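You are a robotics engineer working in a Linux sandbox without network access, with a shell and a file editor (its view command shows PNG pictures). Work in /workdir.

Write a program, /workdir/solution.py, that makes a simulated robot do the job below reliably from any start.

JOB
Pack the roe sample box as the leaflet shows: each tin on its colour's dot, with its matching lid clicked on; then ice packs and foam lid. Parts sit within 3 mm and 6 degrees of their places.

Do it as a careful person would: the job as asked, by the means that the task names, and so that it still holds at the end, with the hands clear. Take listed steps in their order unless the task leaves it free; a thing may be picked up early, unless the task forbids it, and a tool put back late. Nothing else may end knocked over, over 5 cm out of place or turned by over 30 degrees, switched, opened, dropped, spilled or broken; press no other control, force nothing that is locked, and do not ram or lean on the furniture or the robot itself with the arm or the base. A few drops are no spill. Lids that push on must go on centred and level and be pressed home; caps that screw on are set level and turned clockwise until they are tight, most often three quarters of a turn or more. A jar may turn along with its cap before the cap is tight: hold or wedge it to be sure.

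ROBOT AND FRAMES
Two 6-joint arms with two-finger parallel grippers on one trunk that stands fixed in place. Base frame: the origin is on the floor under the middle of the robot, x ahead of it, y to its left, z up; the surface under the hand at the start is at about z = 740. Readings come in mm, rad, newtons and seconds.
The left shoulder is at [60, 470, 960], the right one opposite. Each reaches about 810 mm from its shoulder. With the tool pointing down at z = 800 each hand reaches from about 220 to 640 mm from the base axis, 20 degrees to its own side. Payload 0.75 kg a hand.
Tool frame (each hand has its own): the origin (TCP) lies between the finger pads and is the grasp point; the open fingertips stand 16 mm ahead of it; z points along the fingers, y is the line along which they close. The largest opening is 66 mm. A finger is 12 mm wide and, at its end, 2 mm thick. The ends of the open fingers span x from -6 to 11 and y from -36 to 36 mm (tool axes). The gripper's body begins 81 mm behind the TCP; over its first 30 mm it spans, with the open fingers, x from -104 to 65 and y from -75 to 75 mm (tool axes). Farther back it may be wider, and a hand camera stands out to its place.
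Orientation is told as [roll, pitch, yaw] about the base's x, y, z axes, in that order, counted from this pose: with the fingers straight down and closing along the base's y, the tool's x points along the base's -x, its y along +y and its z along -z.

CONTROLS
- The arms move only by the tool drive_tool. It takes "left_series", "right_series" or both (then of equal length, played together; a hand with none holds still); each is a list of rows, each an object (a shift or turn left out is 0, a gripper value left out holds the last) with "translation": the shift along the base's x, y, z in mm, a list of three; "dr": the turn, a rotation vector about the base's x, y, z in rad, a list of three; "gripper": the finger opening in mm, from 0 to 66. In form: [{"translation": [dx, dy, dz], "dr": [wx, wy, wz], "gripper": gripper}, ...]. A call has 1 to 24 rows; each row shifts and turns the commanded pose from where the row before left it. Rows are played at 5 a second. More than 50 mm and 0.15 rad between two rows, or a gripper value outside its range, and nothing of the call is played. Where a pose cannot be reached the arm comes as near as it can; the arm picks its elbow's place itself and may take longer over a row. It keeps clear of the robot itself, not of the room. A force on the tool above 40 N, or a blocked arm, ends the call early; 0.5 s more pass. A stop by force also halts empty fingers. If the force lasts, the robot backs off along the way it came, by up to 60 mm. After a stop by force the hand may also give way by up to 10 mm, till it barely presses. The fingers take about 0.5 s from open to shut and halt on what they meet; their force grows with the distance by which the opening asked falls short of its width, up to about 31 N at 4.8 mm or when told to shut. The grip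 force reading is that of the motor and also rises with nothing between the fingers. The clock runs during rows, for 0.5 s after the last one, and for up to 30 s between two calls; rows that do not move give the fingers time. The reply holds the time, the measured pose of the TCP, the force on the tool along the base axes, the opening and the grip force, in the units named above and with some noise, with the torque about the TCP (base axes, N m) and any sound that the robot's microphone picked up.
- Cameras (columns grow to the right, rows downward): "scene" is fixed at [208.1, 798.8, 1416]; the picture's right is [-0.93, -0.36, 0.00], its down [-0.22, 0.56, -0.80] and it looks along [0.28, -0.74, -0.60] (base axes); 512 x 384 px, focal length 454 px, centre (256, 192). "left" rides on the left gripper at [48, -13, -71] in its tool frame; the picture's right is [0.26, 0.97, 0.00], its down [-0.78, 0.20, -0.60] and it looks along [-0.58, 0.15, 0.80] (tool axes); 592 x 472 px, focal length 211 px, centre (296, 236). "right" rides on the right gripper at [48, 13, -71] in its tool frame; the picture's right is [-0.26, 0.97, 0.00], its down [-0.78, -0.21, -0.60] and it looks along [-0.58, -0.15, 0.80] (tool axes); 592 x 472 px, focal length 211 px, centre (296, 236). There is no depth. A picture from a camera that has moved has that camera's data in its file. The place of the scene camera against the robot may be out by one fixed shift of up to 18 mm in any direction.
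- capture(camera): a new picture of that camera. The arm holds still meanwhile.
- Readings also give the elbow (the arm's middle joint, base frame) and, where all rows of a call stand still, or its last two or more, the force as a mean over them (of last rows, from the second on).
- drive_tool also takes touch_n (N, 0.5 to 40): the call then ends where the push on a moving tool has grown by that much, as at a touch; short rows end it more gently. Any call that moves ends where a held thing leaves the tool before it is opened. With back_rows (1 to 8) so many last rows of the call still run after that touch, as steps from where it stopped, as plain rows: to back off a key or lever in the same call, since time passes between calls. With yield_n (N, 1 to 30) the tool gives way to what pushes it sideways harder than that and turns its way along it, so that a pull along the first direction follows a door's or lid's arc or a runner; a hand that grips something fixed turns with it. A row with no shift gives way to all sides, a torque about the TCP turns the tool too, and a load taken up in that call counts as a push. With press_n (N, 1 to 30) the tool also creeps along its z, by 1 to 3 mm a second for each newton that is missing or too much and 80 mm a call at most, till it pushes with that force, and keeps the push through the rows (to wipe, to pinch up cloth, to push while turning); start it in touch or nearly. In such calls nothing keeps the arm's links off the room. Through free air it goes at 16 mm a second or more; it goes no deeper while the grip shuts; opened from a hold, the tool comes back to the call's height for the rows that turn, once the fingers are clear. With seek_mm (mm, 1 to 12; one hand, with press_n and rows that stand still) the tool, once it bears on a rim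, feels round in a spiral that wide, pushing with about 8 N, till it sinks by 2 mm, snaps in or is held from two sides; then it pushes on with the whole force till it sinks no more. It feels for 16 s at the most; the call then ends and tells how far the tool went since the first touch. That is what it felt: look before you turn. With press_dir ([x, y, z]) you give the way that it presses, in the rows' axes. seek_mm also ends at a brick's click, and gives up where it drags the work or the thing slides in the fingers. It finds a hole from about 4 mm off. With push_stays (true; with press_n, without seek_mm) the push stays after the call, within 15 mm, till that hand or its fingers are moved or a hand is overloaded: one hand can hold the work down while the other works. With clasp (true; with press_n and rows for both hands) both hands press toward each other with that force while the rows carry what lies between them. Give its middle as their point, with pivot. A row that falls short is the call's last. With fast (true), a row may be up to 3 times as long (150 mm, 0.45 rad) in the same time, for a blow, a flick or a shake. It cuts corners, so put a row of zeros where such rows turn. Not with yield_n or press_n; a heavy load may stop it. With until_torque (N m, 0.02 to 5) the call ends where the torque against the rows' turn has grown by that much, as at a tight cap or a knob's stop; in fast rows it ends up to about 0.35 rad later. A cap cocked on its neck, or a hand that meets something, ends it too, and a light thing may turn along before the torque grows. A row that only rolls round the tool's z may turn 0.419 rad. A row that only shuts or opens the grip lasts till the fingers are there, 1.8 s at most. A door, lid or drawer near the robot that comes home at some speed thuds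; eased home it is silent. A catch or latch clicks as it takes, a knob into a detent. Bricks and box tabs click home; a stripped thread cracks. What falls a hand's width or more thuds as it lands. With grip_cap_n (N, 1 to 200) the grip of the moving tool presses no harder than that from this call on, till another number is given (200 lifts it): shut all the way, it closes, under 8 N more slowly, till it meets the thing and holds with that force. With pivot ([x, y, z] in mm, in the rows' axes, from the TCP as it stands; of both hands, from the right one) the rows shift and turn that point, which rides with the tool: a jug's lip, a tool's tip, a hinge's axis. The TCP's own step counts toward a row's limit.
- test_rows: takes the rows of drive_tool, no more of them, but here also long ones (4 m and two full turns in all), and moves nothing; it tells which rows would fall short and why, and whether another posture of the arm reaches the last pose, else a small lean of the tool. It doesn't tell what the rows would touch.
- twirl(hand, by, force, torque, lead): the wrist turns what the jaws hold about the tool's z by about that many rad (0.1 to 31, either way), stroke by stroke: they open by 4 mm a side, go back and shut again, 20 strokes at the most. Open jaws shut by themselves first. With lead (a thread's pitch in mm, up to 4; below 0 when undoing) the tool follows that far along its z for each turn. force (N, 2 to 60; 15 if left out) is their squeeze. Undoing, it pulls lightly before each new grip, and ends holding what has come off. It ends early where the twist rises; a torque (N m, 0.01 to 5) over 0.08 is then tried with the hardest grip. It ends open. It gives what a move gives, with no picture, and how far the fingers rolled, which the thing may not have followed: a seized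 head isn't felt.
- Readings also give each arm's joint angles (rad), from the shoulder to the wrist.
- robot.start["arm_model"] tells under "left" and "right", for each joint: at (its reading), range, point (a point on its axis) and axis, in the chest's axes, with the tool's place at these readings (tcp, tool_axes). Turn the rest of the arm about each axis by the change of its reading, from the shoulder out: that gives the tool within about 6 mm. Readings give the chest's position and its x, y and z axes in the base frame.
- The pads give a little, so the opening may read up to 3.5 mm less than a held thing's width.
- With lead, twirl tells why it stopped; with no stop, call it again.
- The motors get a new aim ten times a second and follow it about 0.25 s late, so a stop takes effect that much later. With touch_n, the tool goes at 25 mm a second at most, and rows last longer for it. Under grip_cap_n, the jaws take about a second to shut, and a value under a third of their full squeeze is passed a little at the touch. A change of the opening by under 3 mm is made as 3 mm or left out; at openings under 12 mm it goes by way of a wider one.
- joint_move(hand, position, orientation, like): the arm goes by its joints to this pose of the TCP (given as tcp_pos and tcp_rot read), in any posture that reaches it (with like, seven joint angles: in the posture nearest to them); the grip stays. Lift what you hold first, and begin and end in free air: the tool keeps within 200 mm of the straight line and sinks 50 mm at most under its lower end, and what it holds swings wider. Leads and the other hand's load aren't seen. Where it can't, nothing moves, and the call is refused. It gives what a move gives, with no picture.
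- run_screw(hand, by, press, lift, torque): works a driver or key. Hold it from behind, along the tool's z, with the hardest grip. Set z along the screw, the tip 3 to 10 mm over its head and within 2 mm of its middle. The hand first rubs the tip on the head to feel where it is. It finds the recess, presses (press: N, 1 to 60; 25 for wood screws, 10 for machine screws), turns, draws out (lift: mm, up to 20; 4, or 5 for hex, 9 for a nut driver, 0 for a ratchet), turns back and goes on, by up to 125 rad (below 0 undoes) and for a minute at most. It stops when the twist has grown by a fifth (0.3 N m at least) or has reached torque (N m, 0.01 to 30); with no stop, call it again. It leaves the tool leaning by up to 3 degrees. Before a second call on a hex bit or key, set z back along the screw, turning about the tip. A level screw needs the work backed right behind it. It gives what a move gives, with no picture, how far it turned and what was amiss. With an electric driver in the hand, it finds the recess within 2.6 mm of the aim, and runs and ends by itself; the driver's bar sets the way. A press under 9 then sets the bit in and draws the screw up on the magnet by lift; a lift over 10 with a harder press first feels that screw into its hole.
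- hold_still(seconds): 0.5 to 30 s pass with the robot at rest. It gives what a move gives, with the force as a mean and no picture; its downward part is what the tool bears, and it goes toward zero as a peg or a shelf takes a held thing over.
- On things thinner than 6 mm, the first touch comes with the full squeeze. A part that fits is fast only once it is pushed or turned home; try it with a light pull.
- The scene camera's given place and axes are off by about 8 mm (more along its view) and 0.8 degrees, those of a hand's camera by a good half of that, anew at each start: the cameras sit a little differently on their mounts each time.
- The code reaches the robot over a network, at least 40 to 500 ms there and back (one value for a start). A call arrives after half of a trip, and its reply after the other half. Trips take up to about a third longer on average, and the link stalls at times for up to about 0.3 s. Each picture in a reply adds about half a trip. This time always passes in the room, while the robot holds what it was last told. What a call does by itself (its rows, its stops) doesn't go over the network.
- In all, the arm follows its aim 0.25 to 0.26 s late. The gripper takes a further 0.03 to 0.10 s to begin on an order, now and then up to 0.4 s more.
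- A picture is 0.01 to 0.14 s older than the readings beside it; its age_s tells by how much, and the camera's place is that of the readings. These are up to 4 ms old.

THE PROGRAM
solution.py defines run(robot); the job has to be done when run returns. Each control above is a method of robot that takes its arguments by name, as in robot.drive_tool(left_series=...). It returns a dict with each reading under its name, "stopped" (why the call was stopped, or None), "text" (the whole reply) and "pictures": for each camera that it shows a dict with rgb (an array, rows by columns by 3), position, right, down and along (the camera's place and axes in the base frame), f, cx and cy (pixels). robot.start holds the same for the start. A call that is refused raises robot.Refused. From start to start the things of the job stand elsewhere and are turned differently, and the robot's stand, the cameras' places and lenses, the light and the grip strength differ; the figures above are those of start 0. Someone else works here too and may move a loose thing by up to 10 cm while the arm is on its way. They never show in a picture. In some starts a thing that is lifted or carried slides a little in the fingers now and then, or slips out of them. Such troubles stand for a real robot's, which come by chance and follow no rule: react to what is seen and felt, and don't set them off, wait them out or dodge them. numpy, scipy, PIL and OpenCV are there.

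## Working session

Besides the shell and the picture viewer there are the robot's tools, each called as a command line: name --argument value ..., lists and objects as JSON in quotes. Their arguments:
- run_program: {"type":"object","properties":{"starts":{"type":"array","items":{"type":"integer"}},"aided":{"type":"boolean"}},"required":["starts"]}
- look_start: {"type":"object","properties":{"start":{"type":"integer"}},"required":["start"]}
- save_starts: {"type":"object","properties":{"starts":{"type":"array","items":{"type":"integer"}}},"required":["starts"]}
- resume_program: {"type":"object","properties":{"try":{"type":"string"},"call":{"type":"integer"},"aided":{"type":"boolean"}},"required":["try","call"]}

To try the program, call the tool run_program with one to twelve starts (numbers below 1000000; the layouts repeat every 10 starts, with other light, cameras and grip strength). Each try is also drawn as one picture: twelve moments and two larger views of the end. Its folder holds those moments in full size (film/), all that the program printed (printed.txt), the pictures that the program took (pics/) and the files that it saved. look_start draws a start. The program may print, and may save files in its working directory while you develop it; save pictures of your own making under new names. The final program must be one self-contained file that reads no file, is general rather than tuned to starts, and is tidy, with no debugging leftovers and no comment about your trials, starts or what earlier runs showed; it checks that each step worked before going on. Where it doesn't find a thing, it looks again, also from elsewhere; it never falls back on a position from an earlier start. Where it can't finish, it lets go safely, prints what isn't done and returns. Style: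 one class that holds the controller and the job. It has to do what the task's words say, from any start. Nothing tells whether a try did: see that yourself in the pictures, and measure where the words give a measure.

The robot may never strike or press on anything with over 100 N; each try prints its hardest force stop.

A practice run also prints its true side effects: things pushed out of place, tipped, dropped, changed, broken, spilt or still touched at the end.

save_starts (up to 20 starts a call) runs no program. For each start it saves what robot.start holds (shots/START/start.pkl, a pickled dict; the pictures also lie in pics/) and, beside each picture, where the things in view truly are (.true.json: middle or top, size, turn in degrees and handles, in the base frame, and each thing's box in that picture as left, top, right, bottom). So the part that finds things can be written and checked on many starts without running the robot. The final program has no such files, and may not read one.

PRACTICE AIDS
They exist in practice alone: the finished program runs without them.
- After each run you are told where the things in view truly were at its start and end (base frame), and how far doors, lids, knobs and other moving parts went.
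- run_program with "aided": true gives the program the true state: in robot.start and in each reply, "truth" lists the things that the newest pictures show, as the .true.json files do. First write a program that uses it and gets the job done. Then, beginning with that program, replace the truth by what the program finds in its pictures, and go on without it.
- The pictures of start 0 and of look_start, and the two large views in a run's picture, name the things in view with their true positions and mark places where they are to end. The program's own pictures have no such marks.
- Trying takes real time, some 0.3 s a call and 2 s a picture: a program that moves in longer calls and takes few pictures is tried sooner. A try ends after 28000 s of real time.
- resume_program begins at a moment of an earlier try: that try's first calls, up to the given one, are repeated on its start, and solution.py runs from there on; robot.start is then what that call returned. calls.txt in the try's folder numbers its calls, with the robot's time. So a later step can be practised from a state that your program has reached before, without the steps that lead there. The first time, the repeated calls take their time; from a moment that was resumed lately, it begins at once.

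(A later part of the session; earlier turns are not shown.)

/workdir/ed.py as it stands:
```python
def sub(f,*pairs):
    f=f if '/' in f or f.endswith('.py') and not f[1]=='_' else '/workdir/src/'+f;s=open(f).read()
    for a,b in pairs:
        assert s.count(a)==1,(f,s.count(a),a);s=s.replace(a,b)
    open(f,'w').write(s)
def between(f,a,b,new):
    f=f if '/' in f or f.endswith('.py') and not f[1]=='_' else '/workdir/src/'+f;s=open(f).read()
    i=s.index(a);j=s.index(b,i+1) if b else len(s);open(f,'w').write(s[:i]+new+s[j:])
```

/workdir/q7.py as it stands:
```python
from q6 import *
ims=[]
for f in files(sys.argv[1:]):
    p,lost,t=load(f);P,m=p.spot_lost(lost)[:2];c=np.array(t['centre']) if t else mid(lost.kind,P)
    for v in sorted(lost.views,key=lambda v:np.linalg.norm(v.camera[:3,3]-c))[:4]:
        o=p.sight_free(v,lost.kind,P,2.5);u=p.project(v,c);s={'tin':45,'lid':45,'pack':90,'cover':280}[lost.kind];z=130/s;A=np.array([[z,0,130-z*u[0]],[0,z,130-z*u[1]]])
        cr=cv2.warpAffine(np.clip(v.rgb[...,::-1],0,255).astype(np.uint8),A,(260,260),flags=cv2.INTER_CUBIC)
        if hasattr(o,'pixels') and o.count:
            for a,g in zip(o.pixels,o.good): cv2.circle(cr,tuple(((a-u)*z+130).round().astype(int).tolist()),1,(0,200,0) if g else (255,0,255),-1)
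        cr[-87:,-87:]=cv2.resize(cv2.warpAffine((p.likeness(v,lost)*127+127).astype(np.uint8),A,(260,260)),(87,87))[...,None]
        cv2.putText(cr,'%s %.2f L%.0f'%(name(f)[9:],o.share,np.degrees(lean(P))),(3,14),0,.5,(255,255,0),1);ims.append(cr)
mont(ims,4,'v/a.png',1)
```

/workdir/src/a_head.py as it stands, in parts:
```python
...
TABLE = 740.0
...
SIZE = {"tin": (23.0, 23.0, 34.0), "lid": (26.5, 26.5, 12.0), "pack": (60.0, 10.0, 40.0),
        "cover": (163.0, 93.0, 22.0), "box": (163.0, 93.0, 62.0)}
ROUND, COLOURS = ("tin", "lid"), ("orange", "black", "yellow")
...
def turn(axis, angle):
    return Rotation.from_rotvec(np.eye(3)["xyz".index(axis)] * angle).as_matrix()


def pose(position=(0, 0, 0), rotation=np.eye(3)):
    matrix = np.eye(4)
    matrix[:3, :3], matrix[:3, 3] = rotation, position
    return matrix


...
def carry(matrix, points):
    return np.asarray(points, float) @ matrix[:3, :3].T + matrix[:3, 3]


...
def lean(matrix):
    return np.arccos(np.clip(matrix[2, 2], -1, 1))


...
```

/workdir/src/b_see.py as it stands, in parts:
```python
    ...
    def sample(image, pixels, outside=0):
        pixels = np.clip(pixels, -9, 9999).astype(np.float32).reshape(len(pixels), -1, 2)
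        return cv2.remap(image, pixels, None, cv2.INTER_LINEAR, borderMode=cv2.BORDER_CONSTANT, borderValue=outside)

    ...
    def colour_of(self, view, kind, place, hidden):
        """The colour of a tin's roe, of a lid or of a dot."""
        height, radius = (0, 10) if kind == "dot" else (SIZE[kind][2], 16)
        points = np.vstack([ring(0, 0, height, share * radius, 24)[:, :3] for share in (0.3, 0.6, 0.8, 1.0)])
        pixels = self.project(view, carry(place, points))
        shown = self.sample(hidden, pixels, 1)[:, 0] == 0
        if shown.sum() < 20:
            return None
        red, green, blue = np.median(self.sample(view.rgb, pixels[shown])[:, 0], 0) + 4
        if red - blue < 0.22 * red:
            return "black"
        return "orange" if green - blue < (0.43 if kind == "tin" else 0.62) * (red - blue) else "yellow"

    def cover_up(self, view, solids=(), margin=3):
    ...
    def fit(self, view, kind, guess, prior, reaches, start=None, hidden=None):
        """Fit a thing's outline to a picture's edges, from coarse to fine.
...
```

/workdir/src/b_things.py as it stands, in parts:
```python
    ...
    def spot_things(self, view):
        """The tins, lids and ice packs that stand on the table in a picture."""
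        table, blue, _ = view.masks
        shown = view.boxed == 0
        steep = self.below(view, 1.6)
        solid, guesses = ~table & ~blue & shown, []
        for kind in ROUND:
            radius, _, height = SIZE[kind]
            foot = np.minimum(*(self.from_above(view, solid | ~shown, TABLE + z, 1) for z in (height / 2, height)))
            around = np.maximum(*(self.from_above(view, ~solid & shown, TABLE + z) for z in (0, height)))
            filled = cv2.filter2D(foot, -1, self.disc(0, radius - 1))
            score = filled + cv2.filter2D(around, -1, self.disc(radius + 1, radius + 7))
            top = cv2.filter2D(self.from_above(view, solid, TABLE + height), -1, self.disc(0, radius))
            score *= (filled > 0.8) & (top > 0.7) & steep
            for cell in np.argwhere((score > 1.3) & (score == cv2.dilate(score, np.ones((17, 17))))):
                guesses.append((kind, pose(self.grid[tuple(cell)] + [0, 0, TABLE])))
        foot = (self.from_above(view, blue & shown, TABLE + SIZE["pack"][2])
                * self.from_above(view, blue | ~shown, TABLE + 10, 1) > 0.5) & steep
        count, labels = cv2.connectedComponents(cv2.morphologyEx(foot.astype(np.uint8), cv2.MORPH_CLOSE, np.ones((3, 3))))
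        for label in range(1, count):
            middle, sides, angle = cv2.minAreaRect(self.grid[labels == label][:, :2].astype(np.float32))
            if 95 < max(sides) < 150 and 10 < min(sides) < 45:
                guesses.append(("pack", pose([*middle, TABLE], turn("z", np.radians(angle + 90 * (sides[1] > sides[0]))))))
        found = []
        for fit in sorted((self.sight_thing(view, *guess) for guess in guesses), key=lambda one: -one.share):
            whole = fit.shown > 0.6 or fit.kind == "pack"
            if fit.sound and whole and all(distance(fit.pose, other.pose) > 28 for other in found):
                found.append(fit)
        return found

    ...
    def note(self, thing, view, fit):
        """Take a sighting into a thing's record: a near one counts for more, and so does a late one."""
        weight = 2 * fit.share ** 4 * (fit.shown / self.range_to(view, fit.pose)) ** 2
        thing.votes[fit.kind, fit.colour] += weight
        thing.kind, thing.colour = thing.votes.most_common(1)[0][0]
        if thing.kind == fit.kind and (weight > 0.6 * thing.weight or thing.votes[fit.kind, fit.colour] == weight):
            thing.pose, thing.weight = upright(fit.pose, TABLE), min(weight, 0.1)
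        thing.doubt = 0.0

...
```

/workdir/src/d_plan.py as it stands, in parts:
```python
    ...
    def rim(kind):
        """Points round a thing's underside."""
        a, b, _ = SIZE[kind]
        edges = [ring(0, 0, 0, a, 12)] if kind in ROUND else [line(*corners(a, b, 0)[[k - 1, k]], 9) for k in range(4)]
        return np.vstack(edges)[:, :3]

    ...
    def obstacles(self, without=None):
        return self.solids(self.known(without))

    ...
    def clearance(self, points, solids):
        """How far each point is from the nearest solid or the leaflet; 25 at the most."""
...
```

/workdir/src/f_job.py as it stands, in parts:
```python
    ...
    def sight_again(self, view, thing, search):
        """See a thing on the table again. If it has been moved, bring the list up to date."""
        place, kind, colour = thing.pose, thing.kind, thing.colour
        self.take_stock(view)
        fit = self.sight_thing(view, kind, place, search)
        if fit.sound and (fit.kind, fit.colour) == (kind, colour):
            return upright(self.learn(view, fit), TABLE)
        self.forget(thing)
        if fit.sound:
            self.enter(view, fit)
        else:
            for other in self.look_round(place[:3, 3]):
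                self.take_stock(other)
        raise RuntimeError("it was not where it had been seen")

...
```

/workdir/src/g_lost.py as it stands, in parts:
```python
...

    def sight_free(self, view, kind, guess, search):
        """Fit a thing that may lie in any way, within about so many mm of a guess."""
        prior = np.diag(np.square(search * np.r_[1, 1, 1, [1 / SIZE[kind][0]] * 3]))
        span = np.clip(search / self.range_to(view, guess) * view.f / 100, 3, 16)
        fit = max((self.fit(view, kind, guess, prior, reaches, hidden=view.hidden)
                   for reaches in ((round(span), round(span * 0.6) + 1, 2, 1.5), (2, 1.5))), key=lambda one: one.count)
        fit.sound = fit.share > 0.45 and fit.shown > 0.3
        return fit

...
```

```bash
cd /workdir && export OMP_NUM_THREADS=1 && cat > c11.py <<'E'
from c10 import *
for a in A:
    r,g,b=np.percentile(a['top'],30,axis=0)*a['bal']+4;a['h']=(g-b)/(r-b+1e-6);a['s']=(r-b)/r;a['r']=r;a['clip']=r>245*a['bal'][0]+4
for c in ('orange','yellow'):
    for clip in (0,1):
        B=[a for a in A if (a['kind'],a['colour'],a['clip'])==('lid',c,clip) and a['s']>.3 and not(c=='orange' and a['call']>90 and a['h']>.75)];print(c,clip,len(B),np.sort([a['h'] for a in B])[[0,1,2,3,-4,-3,-2,-1]])
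E
python3 c11.py; cat > /tmp/e.py <<'E'
from ed import *
sub('b_see.py',
('''        """The colour of a tin's roe, of a lid or of a dot."""''','''        """The colour of a tin's roe, of a lid or of a dot; None if it is hidden or glares. Orange turns yellow where red is clipped."""'''),
('''        red, green, blue = np.median(self.sample(view.rgb, pixels[shown])[:, 0], 0) + 4
        if red - blue < 0.22 * red:
            return "black"
        return "orange" if green - blue < (0.43 if kind == "tin" else 0.62) * (red - blue) else "yellow"
''','''        red, green, blue = np.percentile(self.sample(view.rgb, pixels[shown])[:, 0], 30, axis=0) + 4
        if red - blue < 0.29 * red:
            return "black" if red < 130 else None
        limit = 0.42 if kind == "tin" else 0.76 if red > 249 * self.balance[view.hand][0] else 0.64
        return "orange" if green - blue < limit * (red - blue) else "yellow"
'''))
sub('b_things.py',
('''            whole = fit.shown > 0.6 or fit.kind == "pack"
''','''            whole = fit.kind == "pack" or fit.shown > 0.6 and (fit.colour or fit.kind == "lid")
'''),
('''        thing.votes[fit.kind, fit.colour] += weight
        thing.kind, thing.colour = thing.votes.most_common(1)[0][0]
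        if thing.kind == fit.kind and (weight > 0.6 * thing.weight or thing.votes[fit.kind, fit.colour] == weight):
''','''        first = all(kind != fit.kind for kind, _ in thing.votes)
        thing.votes[fit.kind, fit.colour] += weight if fit.colour or fit.kind not in ROUND else weight / 100
        thing.kind, thing.colour = thing.votes.most_common(1)[0][0]
        if thing.kind == fit.kind and (weight > 0.6 * thing.weight or first):
'''))
sub('f_job.py',
('''        if fit.sound and (fit.kind, fit.colour) == (kind, colour):''','''        if fit.sound and fit.kind == kind and fit.colour in (colour, None):'''))
E
PYTHONPATH=/workdir python3 /tmp/e.py
```

```text
orange 0 855 [0.3  0.33 0.33 0.33 0.48 0.49 0.49 0.5 ]
orange 1 334 [0.3  0.31 0.33 0.35 0.65 0.67 0.69 0.71]
yellow 0 944 [0.76 0.77 0.77 0.78 0.96 0.96 0.97 0.98]
yellow 1 68 [0.79 0.79 0.8  0.82 1.01 1.03 1.04 1.05]
```

```bash
cd /workdir && export OMP_NUM_THREADS=1 && awk '$1>=604 && $1<=650' runs/024_start46/log.txt | cut -c1-160 | head -24;  awk '$1>=727 && $1<=745' runs/024_start46/log.txt | cut -c1-160; python3 q7.py 024_start50:153 024_start50:169 024_start48:392 024_start51:156
```

```text
604 spot_lost ('lid', 'yellow', 4)
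604   spot_lost merit 263 at [521. 200. 747.] inbox [-248.  -21.    7.] lean 178 true ([522.0, 199.0, 746.0], 180)
604 approach left hold 135 op 66 cost 105.3
608   sight_fallen 0.97/140 [ 1.6  0.4 -0.5 -2.7  2.4 -0.1]
610   sight_fallen 0.87/125 [-0.1  0.3 -0.5 -2.2 -0.6 -0. ]
610 approach RAISED RuntimeError('something is in the way')
610 recover RuntimeError('something is in the way')
610 look_round [522.69 200.06 751.88]
610   detour 40
619 spot_lost ('lid', 'yellow', 5)
619   spot_lost merit 447 at [523. 200. 746.] inbox [-248.  -20.    6.] lean 177 true ([522.0, 199.0, 746.0], 180)
619 approach left hold 135 op 66 cost 104.9
623   sight_fallen 0.99/142 [ -0.    0.6  -2.4 -15.3  -3.    2.7]
623 approach RAISED RuntimeError('something is in the way')
623 recover RuntimeError('something is in the way')
623 look_round [522.59 200.58 749.72]
623   detour 40
632 spot_lost ('lid', 'yellow', 5)
632   spot_lost merit 497 at [523. 200. 746.] inbox [-248.  -20.    6.] lean 176 true ([522.0, 199.0, 746.0], 180)
632 approach left hold 135 op 66 cost 106.5
636   sight_fallen 0.99/143 [ -0.1   0.1  -2.3 -10.7   6.5   1.8]
636 approach RAISED RuntimeError('something is in the way')
636 recover RuntimeError('something is in the way')
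636 look_round [522.72 200.16 749.72]
727 spot_lost ('lid', 'yellow', 5)
727   spot_lost merit 434 at [523. 199. 745.] inbox [-247.  -20.    5.] lean 176 true ([522.0, 199.0, 746.0], 180)
727 approach left hold 135 op 66 cost 107.7
731   sight_fallen 0.93/134 [ 0.1 -0.1  1.2  2.7  0.8 -0.1]
733   sight_fallen 0.91/131 [ 0.   0.  -0.8 -0.9  2.5 -0. ]
735   sight_fallen 0.81/117 [-0.1 -0.3 -0.4  1.3 -0.5 -0. ]
738   lower True [ 0.5  0.4 -0.1 -1.3  0.8 -0.1] F[-18.   5.   6.] op66.0  
739 set_down 
739 turn_over 
744 lose ('lid', array([510., 375., 782.]))
745 look_round [509.52 375.3  782.12]
```

View /workdir/v/a.png

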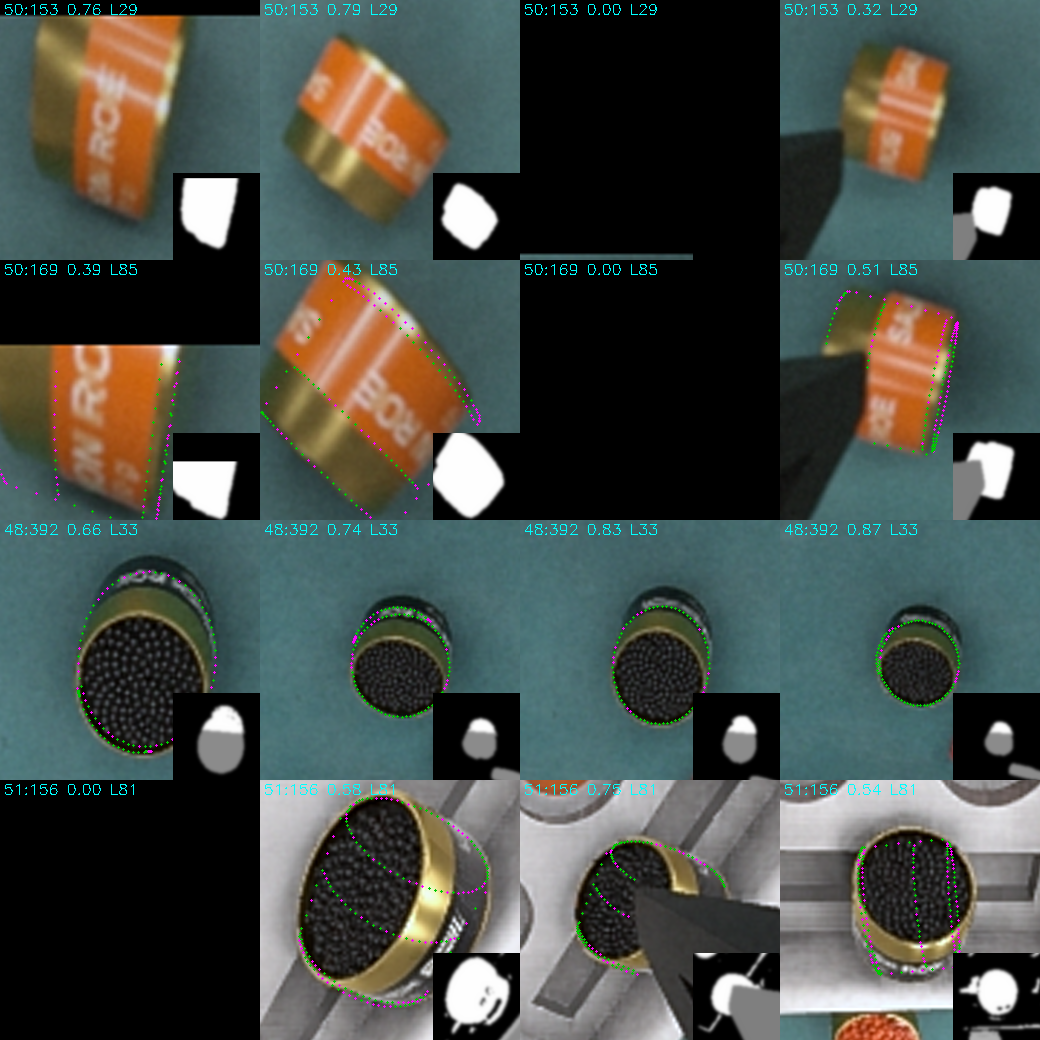

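```bash
cd /workdir && export OMP_NUM_THREADS=1 && cat > /tmp/e.py <<'E'
from ed import *
sub('g_lost.py',
('''    def sight_free(self, view, kind, guess, search):
        """Fit a thing that may lie in any way, within about so many mm of a guess."""
        prior = np.diag(np.square(search * np.r_[1, 1, 1, [1 / SIZE[kind][0]] * 3]))
''','''    def lay(self, kind, place):
        """How a tin or lid that has nothing to lean on rests on the table: on its base, its side or its top. Else None."""
        radius, _, height = SIZE[kind]
        hull = carry(place, np.vstack([self.rim(kind) + [0, 0, level] for level in (0, height)]))
        if kind not in ROUND or self.clearance(hull, self.obstacles()).min() < 6:
            return None
        quarters, toward = round(lean(place) / (np.pi / 2)), turn("z", np.arctan2(place[1, 2], place[0, 2]))
        axes = toward @ turn("y", quarters * np.pi / 2 - lean(place)) @ toward.T @ place[:3, :3]
        return pose([*hull.mean(0)[:2], TABLE + (radius if quarters == 1 else height / 2)], axes) @ pose([0, 0, -height / 2])

    def sight_free(self, view, kind, guess, search):
        """Fit a thing that may lie in any way, within about so many mm of a guess."""
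        sizes, lying = search * np.r_[1, 1, 1, [1 / SIZE[kind][0]] * 3], self.lay(kind, guess)
        if lying is not None:
            guess, sizes[2:5] = lying, (2.5, 0.012, 0.012)
        prior = np.diag(sizes ** 2)
'''))
E
PYTHONPATH=/workdir python3 /tmp/e.py; python3 q6.py 024 | cut -c1-90
```

```text
start46:286 tin black v2 tilt 0 d 2 ok e 5 a 1 m 171  4s
start46:290 tin black v4 tilt 0 d 1 ok e 5 a 1 m 257  7s
start46:299 tin black v3 tilt 0 d 5 ok e 2 a 0 m 179  5s
start46:305 tin black v6 tilt 0 d 5 ok e 1 a 0 m 276  7s
start46:484 lid black v2 tilt 0 d 58 ok e 1 a 1 m 268  4s
start46:604 lid yellow v4 tilt 180 d 91 ok e 2 a -0 m 275  6s
start46:619 lid yellow v5 tilt 180 d 1 ok e 1 a -0 m 421  5s
start46:632 lid yellow v5 tilt 180 d 2 ok e 1 a -0 m 465  6s
start46:645 lid yellow v5 tilt 180 d 1 ok e 1 a -0 m 468  6s
start46:658 lid yellow v5 tilt 180 d 2 ok e 1 a -0 m 433  5s
start46:671 lid yellow v5 tilt 180 d 1 ok e 1 a -0 m 448  6s
start46:684 lid yellow v5 tilt 180 d 1 ok e 1 a -0 m 450  5s
start46:697 lid yellow v5 tilt 180 d 2 ok e 1 a -0 m 476  6s
start46:710 lid yellow v5 tilt 180 d 2 ok e 1 a -0 m 447  6s
start46:727 lid yellow v5 tilt 180 d 1 ok e 1 a -0 m 411  6s
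start46:754 lid yellow v4 tilt 0 d 30 ok e 1 a 0 m 375  3s
start46:837 pack None v4 tilt 10 d 26 ok e 4 a 3 m 211  7s
start46:892 pack None v4 tilt 180 d 68 WRONG e 5 a -179 m 177  7s
start46:954 cover None v4 tilt 17 d 128 WRONG e 25 a -6 m 0  6s
start46:958 cover None v6 tilt 17 d 128 WRONG e 21 a 4 m 182  6s
start46:965 cover None v3 tilt 17 d 23 ok e 2 a 0 m 340  5s
start47:218 tin yellow v4 tilt 90 d 132 WRONG e 368 a -76 m 44  5s
start47:222 tin yellow v6 tilt 90 d 132 WRONG e 15 a 0 m 431  7s
start47:246 tin yellow v4 tilt 0 d 21 ok e 13 a 1 m 220  6s
start47:427 lid orange v4 tilt 0 d 11 ok e 10 a 0 m 540  5s
start47:631 lid yellow v4 tilt 0 d 9 ok e 7 a 0 m 493  5s
start47:693 lid yellow v4 tilt 0 d 11 ok e 12 a 0 m 540  3s
start47:847 cover None v4 tilt 17 d 112 WRONG e 17 a -8 m 64  5s
start47:855 cover None v8 tilt 17 d 12 ok e 8 a -0 m 443  7s
start48:188 tin black v4 tilt 90 d 109 ok e 5 a 1 m 162  6s
start48:213 tin black v4 tilt 0 d 6 ok e 6 a 1 m 295  5s
start48:388 tin black v2 tilt 0 d 12 ok e 8 a 0 m 0  3s
start48:392 tin black v4 tilt 0 d 7 ok e 8 a 0 m 0  6s
start48:401 tin black v3 tilt 0 d 9 ok e 7 a 0 m 0  5s
start48:410 tin black v3 tilt 0 d 9 ok e 9 a 1 m 0  5s
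start48:419 tin black v3 tilt 0 d 14 ok e 7 a 0 m 0  5s
start48:428 tin black v3 tilt 0 d 7 WRONG e 279 a 132 m 8  5s
start48:437 tin black v3 tilt 0 d 8 ok e 7 a 0 m 0  5s
start48:441 tin black v5 tilt 0 d 7 ok e 7 a 0 m 0  6s
start48:450 tin black v3 tilt 0 d 8 ok e 7 a 0 m 0  4s
start48:459 tin black v3 tilt 0 d 12 ok e 7 a 0 m 0  4s
start48:468 tin black v3 tilt 0 d 7 ok e 7 a 0 m 0  4s
start48:475 tin black v3 tilt 0 d 13 ok e 7 a 0 m 0  4s
start48:615 lid black v4 tilt 0 d 7 ok e 6 a 0 m 497  6s
start48:710 lid orange v4 tilt 0 d 37 ok e 6 a 0 m 397  5s
start48:792 lid yellow v4 tilt 90 d 64 ok e 7 a -0 m 156  6s
start48:806 lid yellow v5 tilt 90 d 11 ok e 7 a -1 m 268  7s
start48:831 lid yellow v4 tilt 0 d 43 ok e 6 a 0 m 350  5s
start48:914 lid yellow v4 tilt 106 d 91 WRONG e 152 a 70 m 67  6s
start48:918 lid yellow v6 tilt 106 d 151 ok e 7 a 0 m 185  7s
start48:945 lid yellow v4 tilt 0 d 12 ok e 5 a 0 m 511  3s
start48:1050 lid black v4 tilt 151 d 61 ok e 11 a 2 m 90  4s
start48:1055 lid black v6 tilt 151 d 10 ok e 8 a 4 m 216  7s
start49:155 tin yellow v4 tilt 0 d 3 ok e 2 a 1 m 231  5s
start49:209 tin orange v3 tilt 0 d 1 ok e 1 a 1 m 299  4s
start49:300 tin black v2 tilt 0 d 73 WRONG e 114 a 40 m 29  3s
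start49:305 tin black v4 tilt 0 d 192 ok e 1 a 2 m 164  6s
start50:101 tin orange v4 tilt 180 d 169 ok e 6 a -1 m 93  5s
start50:109 tin orange v8 tilt 180 d 5 ok e 6 a -1 m 159  7s
start50:125 tin orange v5 tilt 180 d 4 ok e 7 a -0 m 229  6s
start50:153 tin orange v4 tilt 90 d 34 WRONG e 120 a -61 m 95  5s
start50:161 tin orange v8 tilt 90 d 34 WRONG e 149 a -66 m 119  8s
start50:169 tin orange v12 tilt 90 d 34 WRONG e 119 a -59 m 48  9s
start50:337 tin black v4 tilt 0 d 8 ok e 6 a 1 m 136  5s
start50:390 tin black v4 tilt 0 d 81 ok e 7 a 1 m 229  5s
start51:101 tin yellow v4 tilt 0 d 1 ok e 3 a 1 m 254  6s
start51:152 tin black v4 tilt 64 d 59 WRONG e 8 a -50 m 54  6s
start51:156 tin black v6 tilt 64 d 2 WRONG e 1 a 17 m 92  7s
```

```bash
cd /workdir && ls && wc -l src/*.py && cat build.py && cat src/a_head.py src/a_init.py
```

```text
base.py
build.py
c1.py
c10.py
c11.py
c2.py
c3.py
c4.py
c5.py
c6.py
c7.py
c8.py
c9.py
cl.py
dev.py
e1.py
e2.py
e3.py
e4.py
ed.py
f1.py
f2.py
f3.py
f4.py
f5.py
f6.py
f7.py
f8.py
f9.py
g1.py
g2.py
g3.py
g4.py
g5.py
geo.py
keep
log.txt
mont.py
o2.py
off.py
pics
ps.py
q1.py
q2.py
q3.py
q4.py
q5.py
q6.py
q7.py
q8.py
q9.py
rec.py
runs
s1.py
s2.py
shots
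sl.py
slip.py
sm.py
solution.py
src
start0
sv.py
t1.py
t2.py
t3.py
t4.py
t5.py
t6.py
t7.py
t8.py
t9.py
truth.py
u1.py
u2.py
u3.py
u4.py
u5.py
u6.py
u7.py
u8.py
u9.py
v
w1.py
w2.py
w3.py
x1.py
x2.py
x3.py
x4.py
x5.py
x6.py
x7.py
  146 src/a_head.py
   20 src/a_init.py
  405 src/b_see.py
  205 src/b_things.py
  159 src/c_move.py
  197 src/d_plan.py
   74 src/e_survey.py
  264 src/f_job.py
  178 src/g_lost.py
   54 src/h_work.py
 1702 total
import sys,glob
def source(dev=True):
    s=''.join(open(f).read() for f in sorted(glob.glob('/workdir/src/*.py')));k="spread, good.mean(), good.sum(), shown.mean()\n";assert s.count(k)==1
    return s.replace(k,k+"            result.pixels, result.good, result.edges, result.res = pixels, good, edges[shown], np.where(strong, offsets - slopes @ change, np.nan)\n") if dev else s
if __name__=='__main__':
    open('/workdir/solution.py','w').write(source(len(sys.argv)>1)+''.join('\n\n'+open(f).read() for f in sys.argv[1:]))
"""Pack the roe sample box: tins, their lids, the ice packs, the foam lid.

Lengths are in mm, angles in rad. A pose is a 4 x 4 matrix. A thing's own frame
stands in the middle of its underside, with x along its length.
"""
from collections import Counter
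from contextlib import suppress
from types import SimpleNamespace as Record

import cv2
import numpy as np
from scipy.spatial.transform import Rotation

HANDS = ("left", "right")
UPPER_ARM, FOREARM, HAND_LENGTH = np.array([60.0, 0.0, 300.0]), 300.0, 199.7
TOOL_DOWN = np.diag([-1.0, 1.0, -1.0, 1.0])
FLANGE = np.array([[0.0, 0.0, 1.0], [0.0, 1.0, 0.0], [-1.0, 0.0, 0.0]])
TIP = 16.0                      # the fingertips stand this far ahead of the TCP
WIDE = 66.0                     # largest opening
SLACK = np.array([2.0, 11.0, 6.5, 1.5, 3.0, 2.0]) * 1e-3    # by which friction keeps each joint behind its aim
STIFFNESS = np.array([43.0, 265.0, 227.0, 11.0, 37.0, 10.0])  # of the joints, N m per rad
JOINT_LOW, JOINT_HIGH = np.array([[-2.0, -1.0, 0.5, -1.9, 0.22, -2.7], [2.0, 1.18, 2.85, 1.9, 2.05, 2.7]])

# The table's level defines the height in the world frame; the arms are calibrated to it.
TABLE = 740.0
# Half length, half width and height.
SIZE = {"tin": (23.0, 23.0, 34.0), "lid": (26.5, 26.5, 12.0), "pack": (60.0, 10.0, 40.0),
        "cover": (163.0, 93.0, 22.0), "box": (163.0, 93.0, 62.0)}
ROUND, COLOURS = ("tin", "lid"), ("orange", "black", "yellow")
NAMES = {"tin": "tin", "lid": "tin lid", "pack": "ice pack", "cover": "foam lid"}
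MARK = {"tin": 21.5, "lid": 21.15}  # radius of the sharpest ring on top: a tin's mouth, a lid's print
UNDERSIDE = {"tin": 21.5, "lid": 23.3}  # the same below: a tin's base, a lid's mouth
LABEL = (3.0, 21.8)             # heights of the edges of a tin's label
BOX_WALL, BOX_FLOOR, BOX_DECK, BOX_ROUNDING = 16.0, 14.0, 26.0, 6.0
POCKETS = [(x, y) for x in (-70.0, 0.0, 70.0) for y in (-35.0, 35.0)]
POCKET_RADIUS, DOT_RADIUS = 23.7, 15.7
SLOTS, SLOT_SIZE = (-122.0, 122.0), (10.8, 60.8)
HANDLE = (50.0, 13.0, 44.0)     # of the foam lid ("cover")
PLUG = 7.0                      # of the foam lid, below its plate
# Height of the fingertips on a thing, its width there, and the opening to take it with.
GRASP = {"tin": (22.0, 46.0, WIDE), "lid": (5.0, 53.0, WIDE), "pack": (31.0, 20.0, 44.0), "cover": (30.0, 25.0, 56.0)}
SQUEEZE = {"tin": 200, "lid": 200, "pack": 200, "cover": 9}   # limit of the grip in N; foam squashes
# Where a fingertip bears on a thing to draw it along its -x, so that it neither swerves nor tips.
DRAW = {"tin": (20.0, 0.0, 34.0), "lid": (0.0, 0.0, 12.0), "pack": (-48.0, 0.0, 40.0), "cover": (-120.0, 0.0, 22.0)}
# Height of a thing's seat in the box, how deep it sinks into it, and by how much the fingers open there.
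SEAT = {"tin": (14.0, 12.0, 10.0), "lid": (38.0, 10.7, 7.0), "pack": (14.0, 12.0, 5.0), "cover": (62.0 - PLUG, PLUG, 30.0)}
# How far a dropped thing tends to stray and to spin, and how much it may lean.
STRAY = {"tin": (120, 0, np.pi), "lid": (120, 0, np.pi), "pack": (90, 0.5, 1.0), "cover": (70, 0.25, 0.45)}
SEARCHES = ((260, 150), (330, 90), (210, 60))  # for a dropped thing: the camera's height, and the least merit of a find
OVERTURNED = ((90, 5), (110, 5), (135, 0), (160, 0), (180, 0))  # holds on a fallen tin or lid: lean in degrees, slide
RETRY_SHIFTS = [(0, 0), (-1.5, 0), (1.5, 0)]   # of the aim at a seat; along the camera's view, where sight is least sure
CLEAR = TABLE + 92.0            # what is moved about stays above this level
RELAY_COST = 12.0               # of setting a thing down for a new grip, against the costs of poses
PATIENCE = 24                   # goes at taking, placing or checking, for one step
LEAFLET_SLOPE, LEAFLET_HEIGHT = 2.5, 260.0

# Grid of the views from above.
CELL, GRID_X, GRID_Y = 2.5, (170.0, 900.0), (-900.0, 700.0)


def turn(axis, angle):
    return Rotation.from_rotvec(np.eye(3)["xyz".index(axis)] * angle).as_matrix()


def pose(position=(0, 0, 0), rotation=np.eye(3)):
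    matrix = np.eye(4)
    matrix[:3, :3], matrix[:3, 3] = rotation, position
    return matrix


def inverse(matrix):
    return pose(-matrix[:3, :3].T @ matrix[:3, 3], matrix[:3, :3].T)


def carry(matrix, points):
    return np.asarray(points, float) @ matrix[:3, :3].T + matrix[:3, 3]


def nudge(matrix, step):
    """The pose shifted by step[:3] and turned about its own origin by step[3:] (world axes)."""
    return pose(matrix[:3, 3] + step[:3], Rotation.from_rotvec(step[3:]).as_matrix() @ matrix[:3, :3])


def between(start, end):
    """The step that nudges start to end."""
    return np.r_[end[:3, 3] - start[:3, 3], Rotation.from_matrix(end[:3, :3] @ start[:3, :3].T).as_rotvec()]


def play_about(place, pivot, sizes):
    """The covariance of a nudge to a pose that may shift along its own axes, and turn about them at a pivot."""
    effect = np.kron(np.eye(2), place[:3, :3])
    effect[:3, 3:] = np.cross(place[:3, :3].T, place[:3, 3] - pivot).T
    return effect * np.square(sizes) @ effect.T


def heading(matrix):
    return np.arctan2(matrix[1, 0], matrix[0, 0])


def lean(matrix):
    return np.arccos(np.clip(matrix[2, 2], -1, 1))


def distance(one, other):
    return np.linalg.norm(one[:2, 3] - other[:2, 3])


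def upright(matrix, height):
    return pose([*matrix[:2, 3], height], turn("z", heading(matrix)))


def raised(matrix, height):
    return pose([0, 0, height]) @ matrix


def pointing(tip, bearing, tilt, side=0.0):
    """The tool with its fingertips at a point, leaning from straight down toward a bearing."""
    axes = turn("z", bearing) @ turn("x", side) @ turn("y", -tilt) @ TOOL_DOWN[:3, :3]
    return pose(np.asarray(tip, float) - TIP * axes[:, 2], axes)


def wrap(angle, period=2 * np.pi):
    return (angle + period / 2) % period - period / 2


def ring(x, y, z, radius, count=48, thin=False):
    """Points on a level circle, each with its tangent and whether it is a thin line or an edge (seven columns)."""
    a = np.arange(count) * 2 * np.pi / count
    return np.c_[x + radius * np.cos(a), y + radius * np.sin(a), z + 0 * a, -np.sin(a), np.cos(a), 0 * a, thin + 0 * a]


def line(start, end, count, inset=0.0, way=1):
    """Points on a straight edge, in the same form."""
    start, end = np.array(start, float), np.array(end, float)
    length = np.linalg.norm(end - start)
    along = np.linspace(inset, length - inset, count)[:, None] / length
    return np.c_[start + along * (end - start), np.tile([*(way * (end - start) / length), 0], (count, 1))]


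def corners(a, b, z):
    return np.array([[a, b, z], [-a, b, z], [-a, -b, z], [a, -b, z]], float)



FLIP = pose([0, 0, SIZE["tin"][2]], turn("x", np.pi))   # turns a tin over where it is
PLINTH = (pose([-20, 0, TABLE]), 200, 700, 145, 0)      # the robot's own platform, as an obstacle

class Packer:
    """The controller and the job."""

    def __init__(self, robot):
        self.robot, start = robot, robot.start
        self.shoulder = {hand: np.add(start["chest position"], start["arm_model"][hand]["point"][1]) for hand in HANDS}
        self.read, self.opening, self.snaps = {}, {}, 0
        self.keep_readings(start)
        self.given_mount = {hand: inverse(self.read[hand]) @ self.camera_pose(start["pictures"][hand]) for hand in HANDS}
        self.mount = dict(self.given_mount)
        self.balance = {hand: np.ones(3, np.float32) for hand in HANDS}
        self.slack = {hand: np.zeros(6) for hand in HANDS}
        x, y = np.meshgrid(np.arange(*GRID_X, CELL), np.arange(*GRID_Y, CELL), indexing="ij")
        self.grid = np.dstack([x, y, 0 * x])
        self.bare, self.pale, self.leaflet = np.zeros(x.shape, bool), np.zeros(x.shape, bool), 0 * x
        self.things, self.steps, self.held, self.lost = [], [], None, None
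        self.parked = set()
        self.start_calibration()
```

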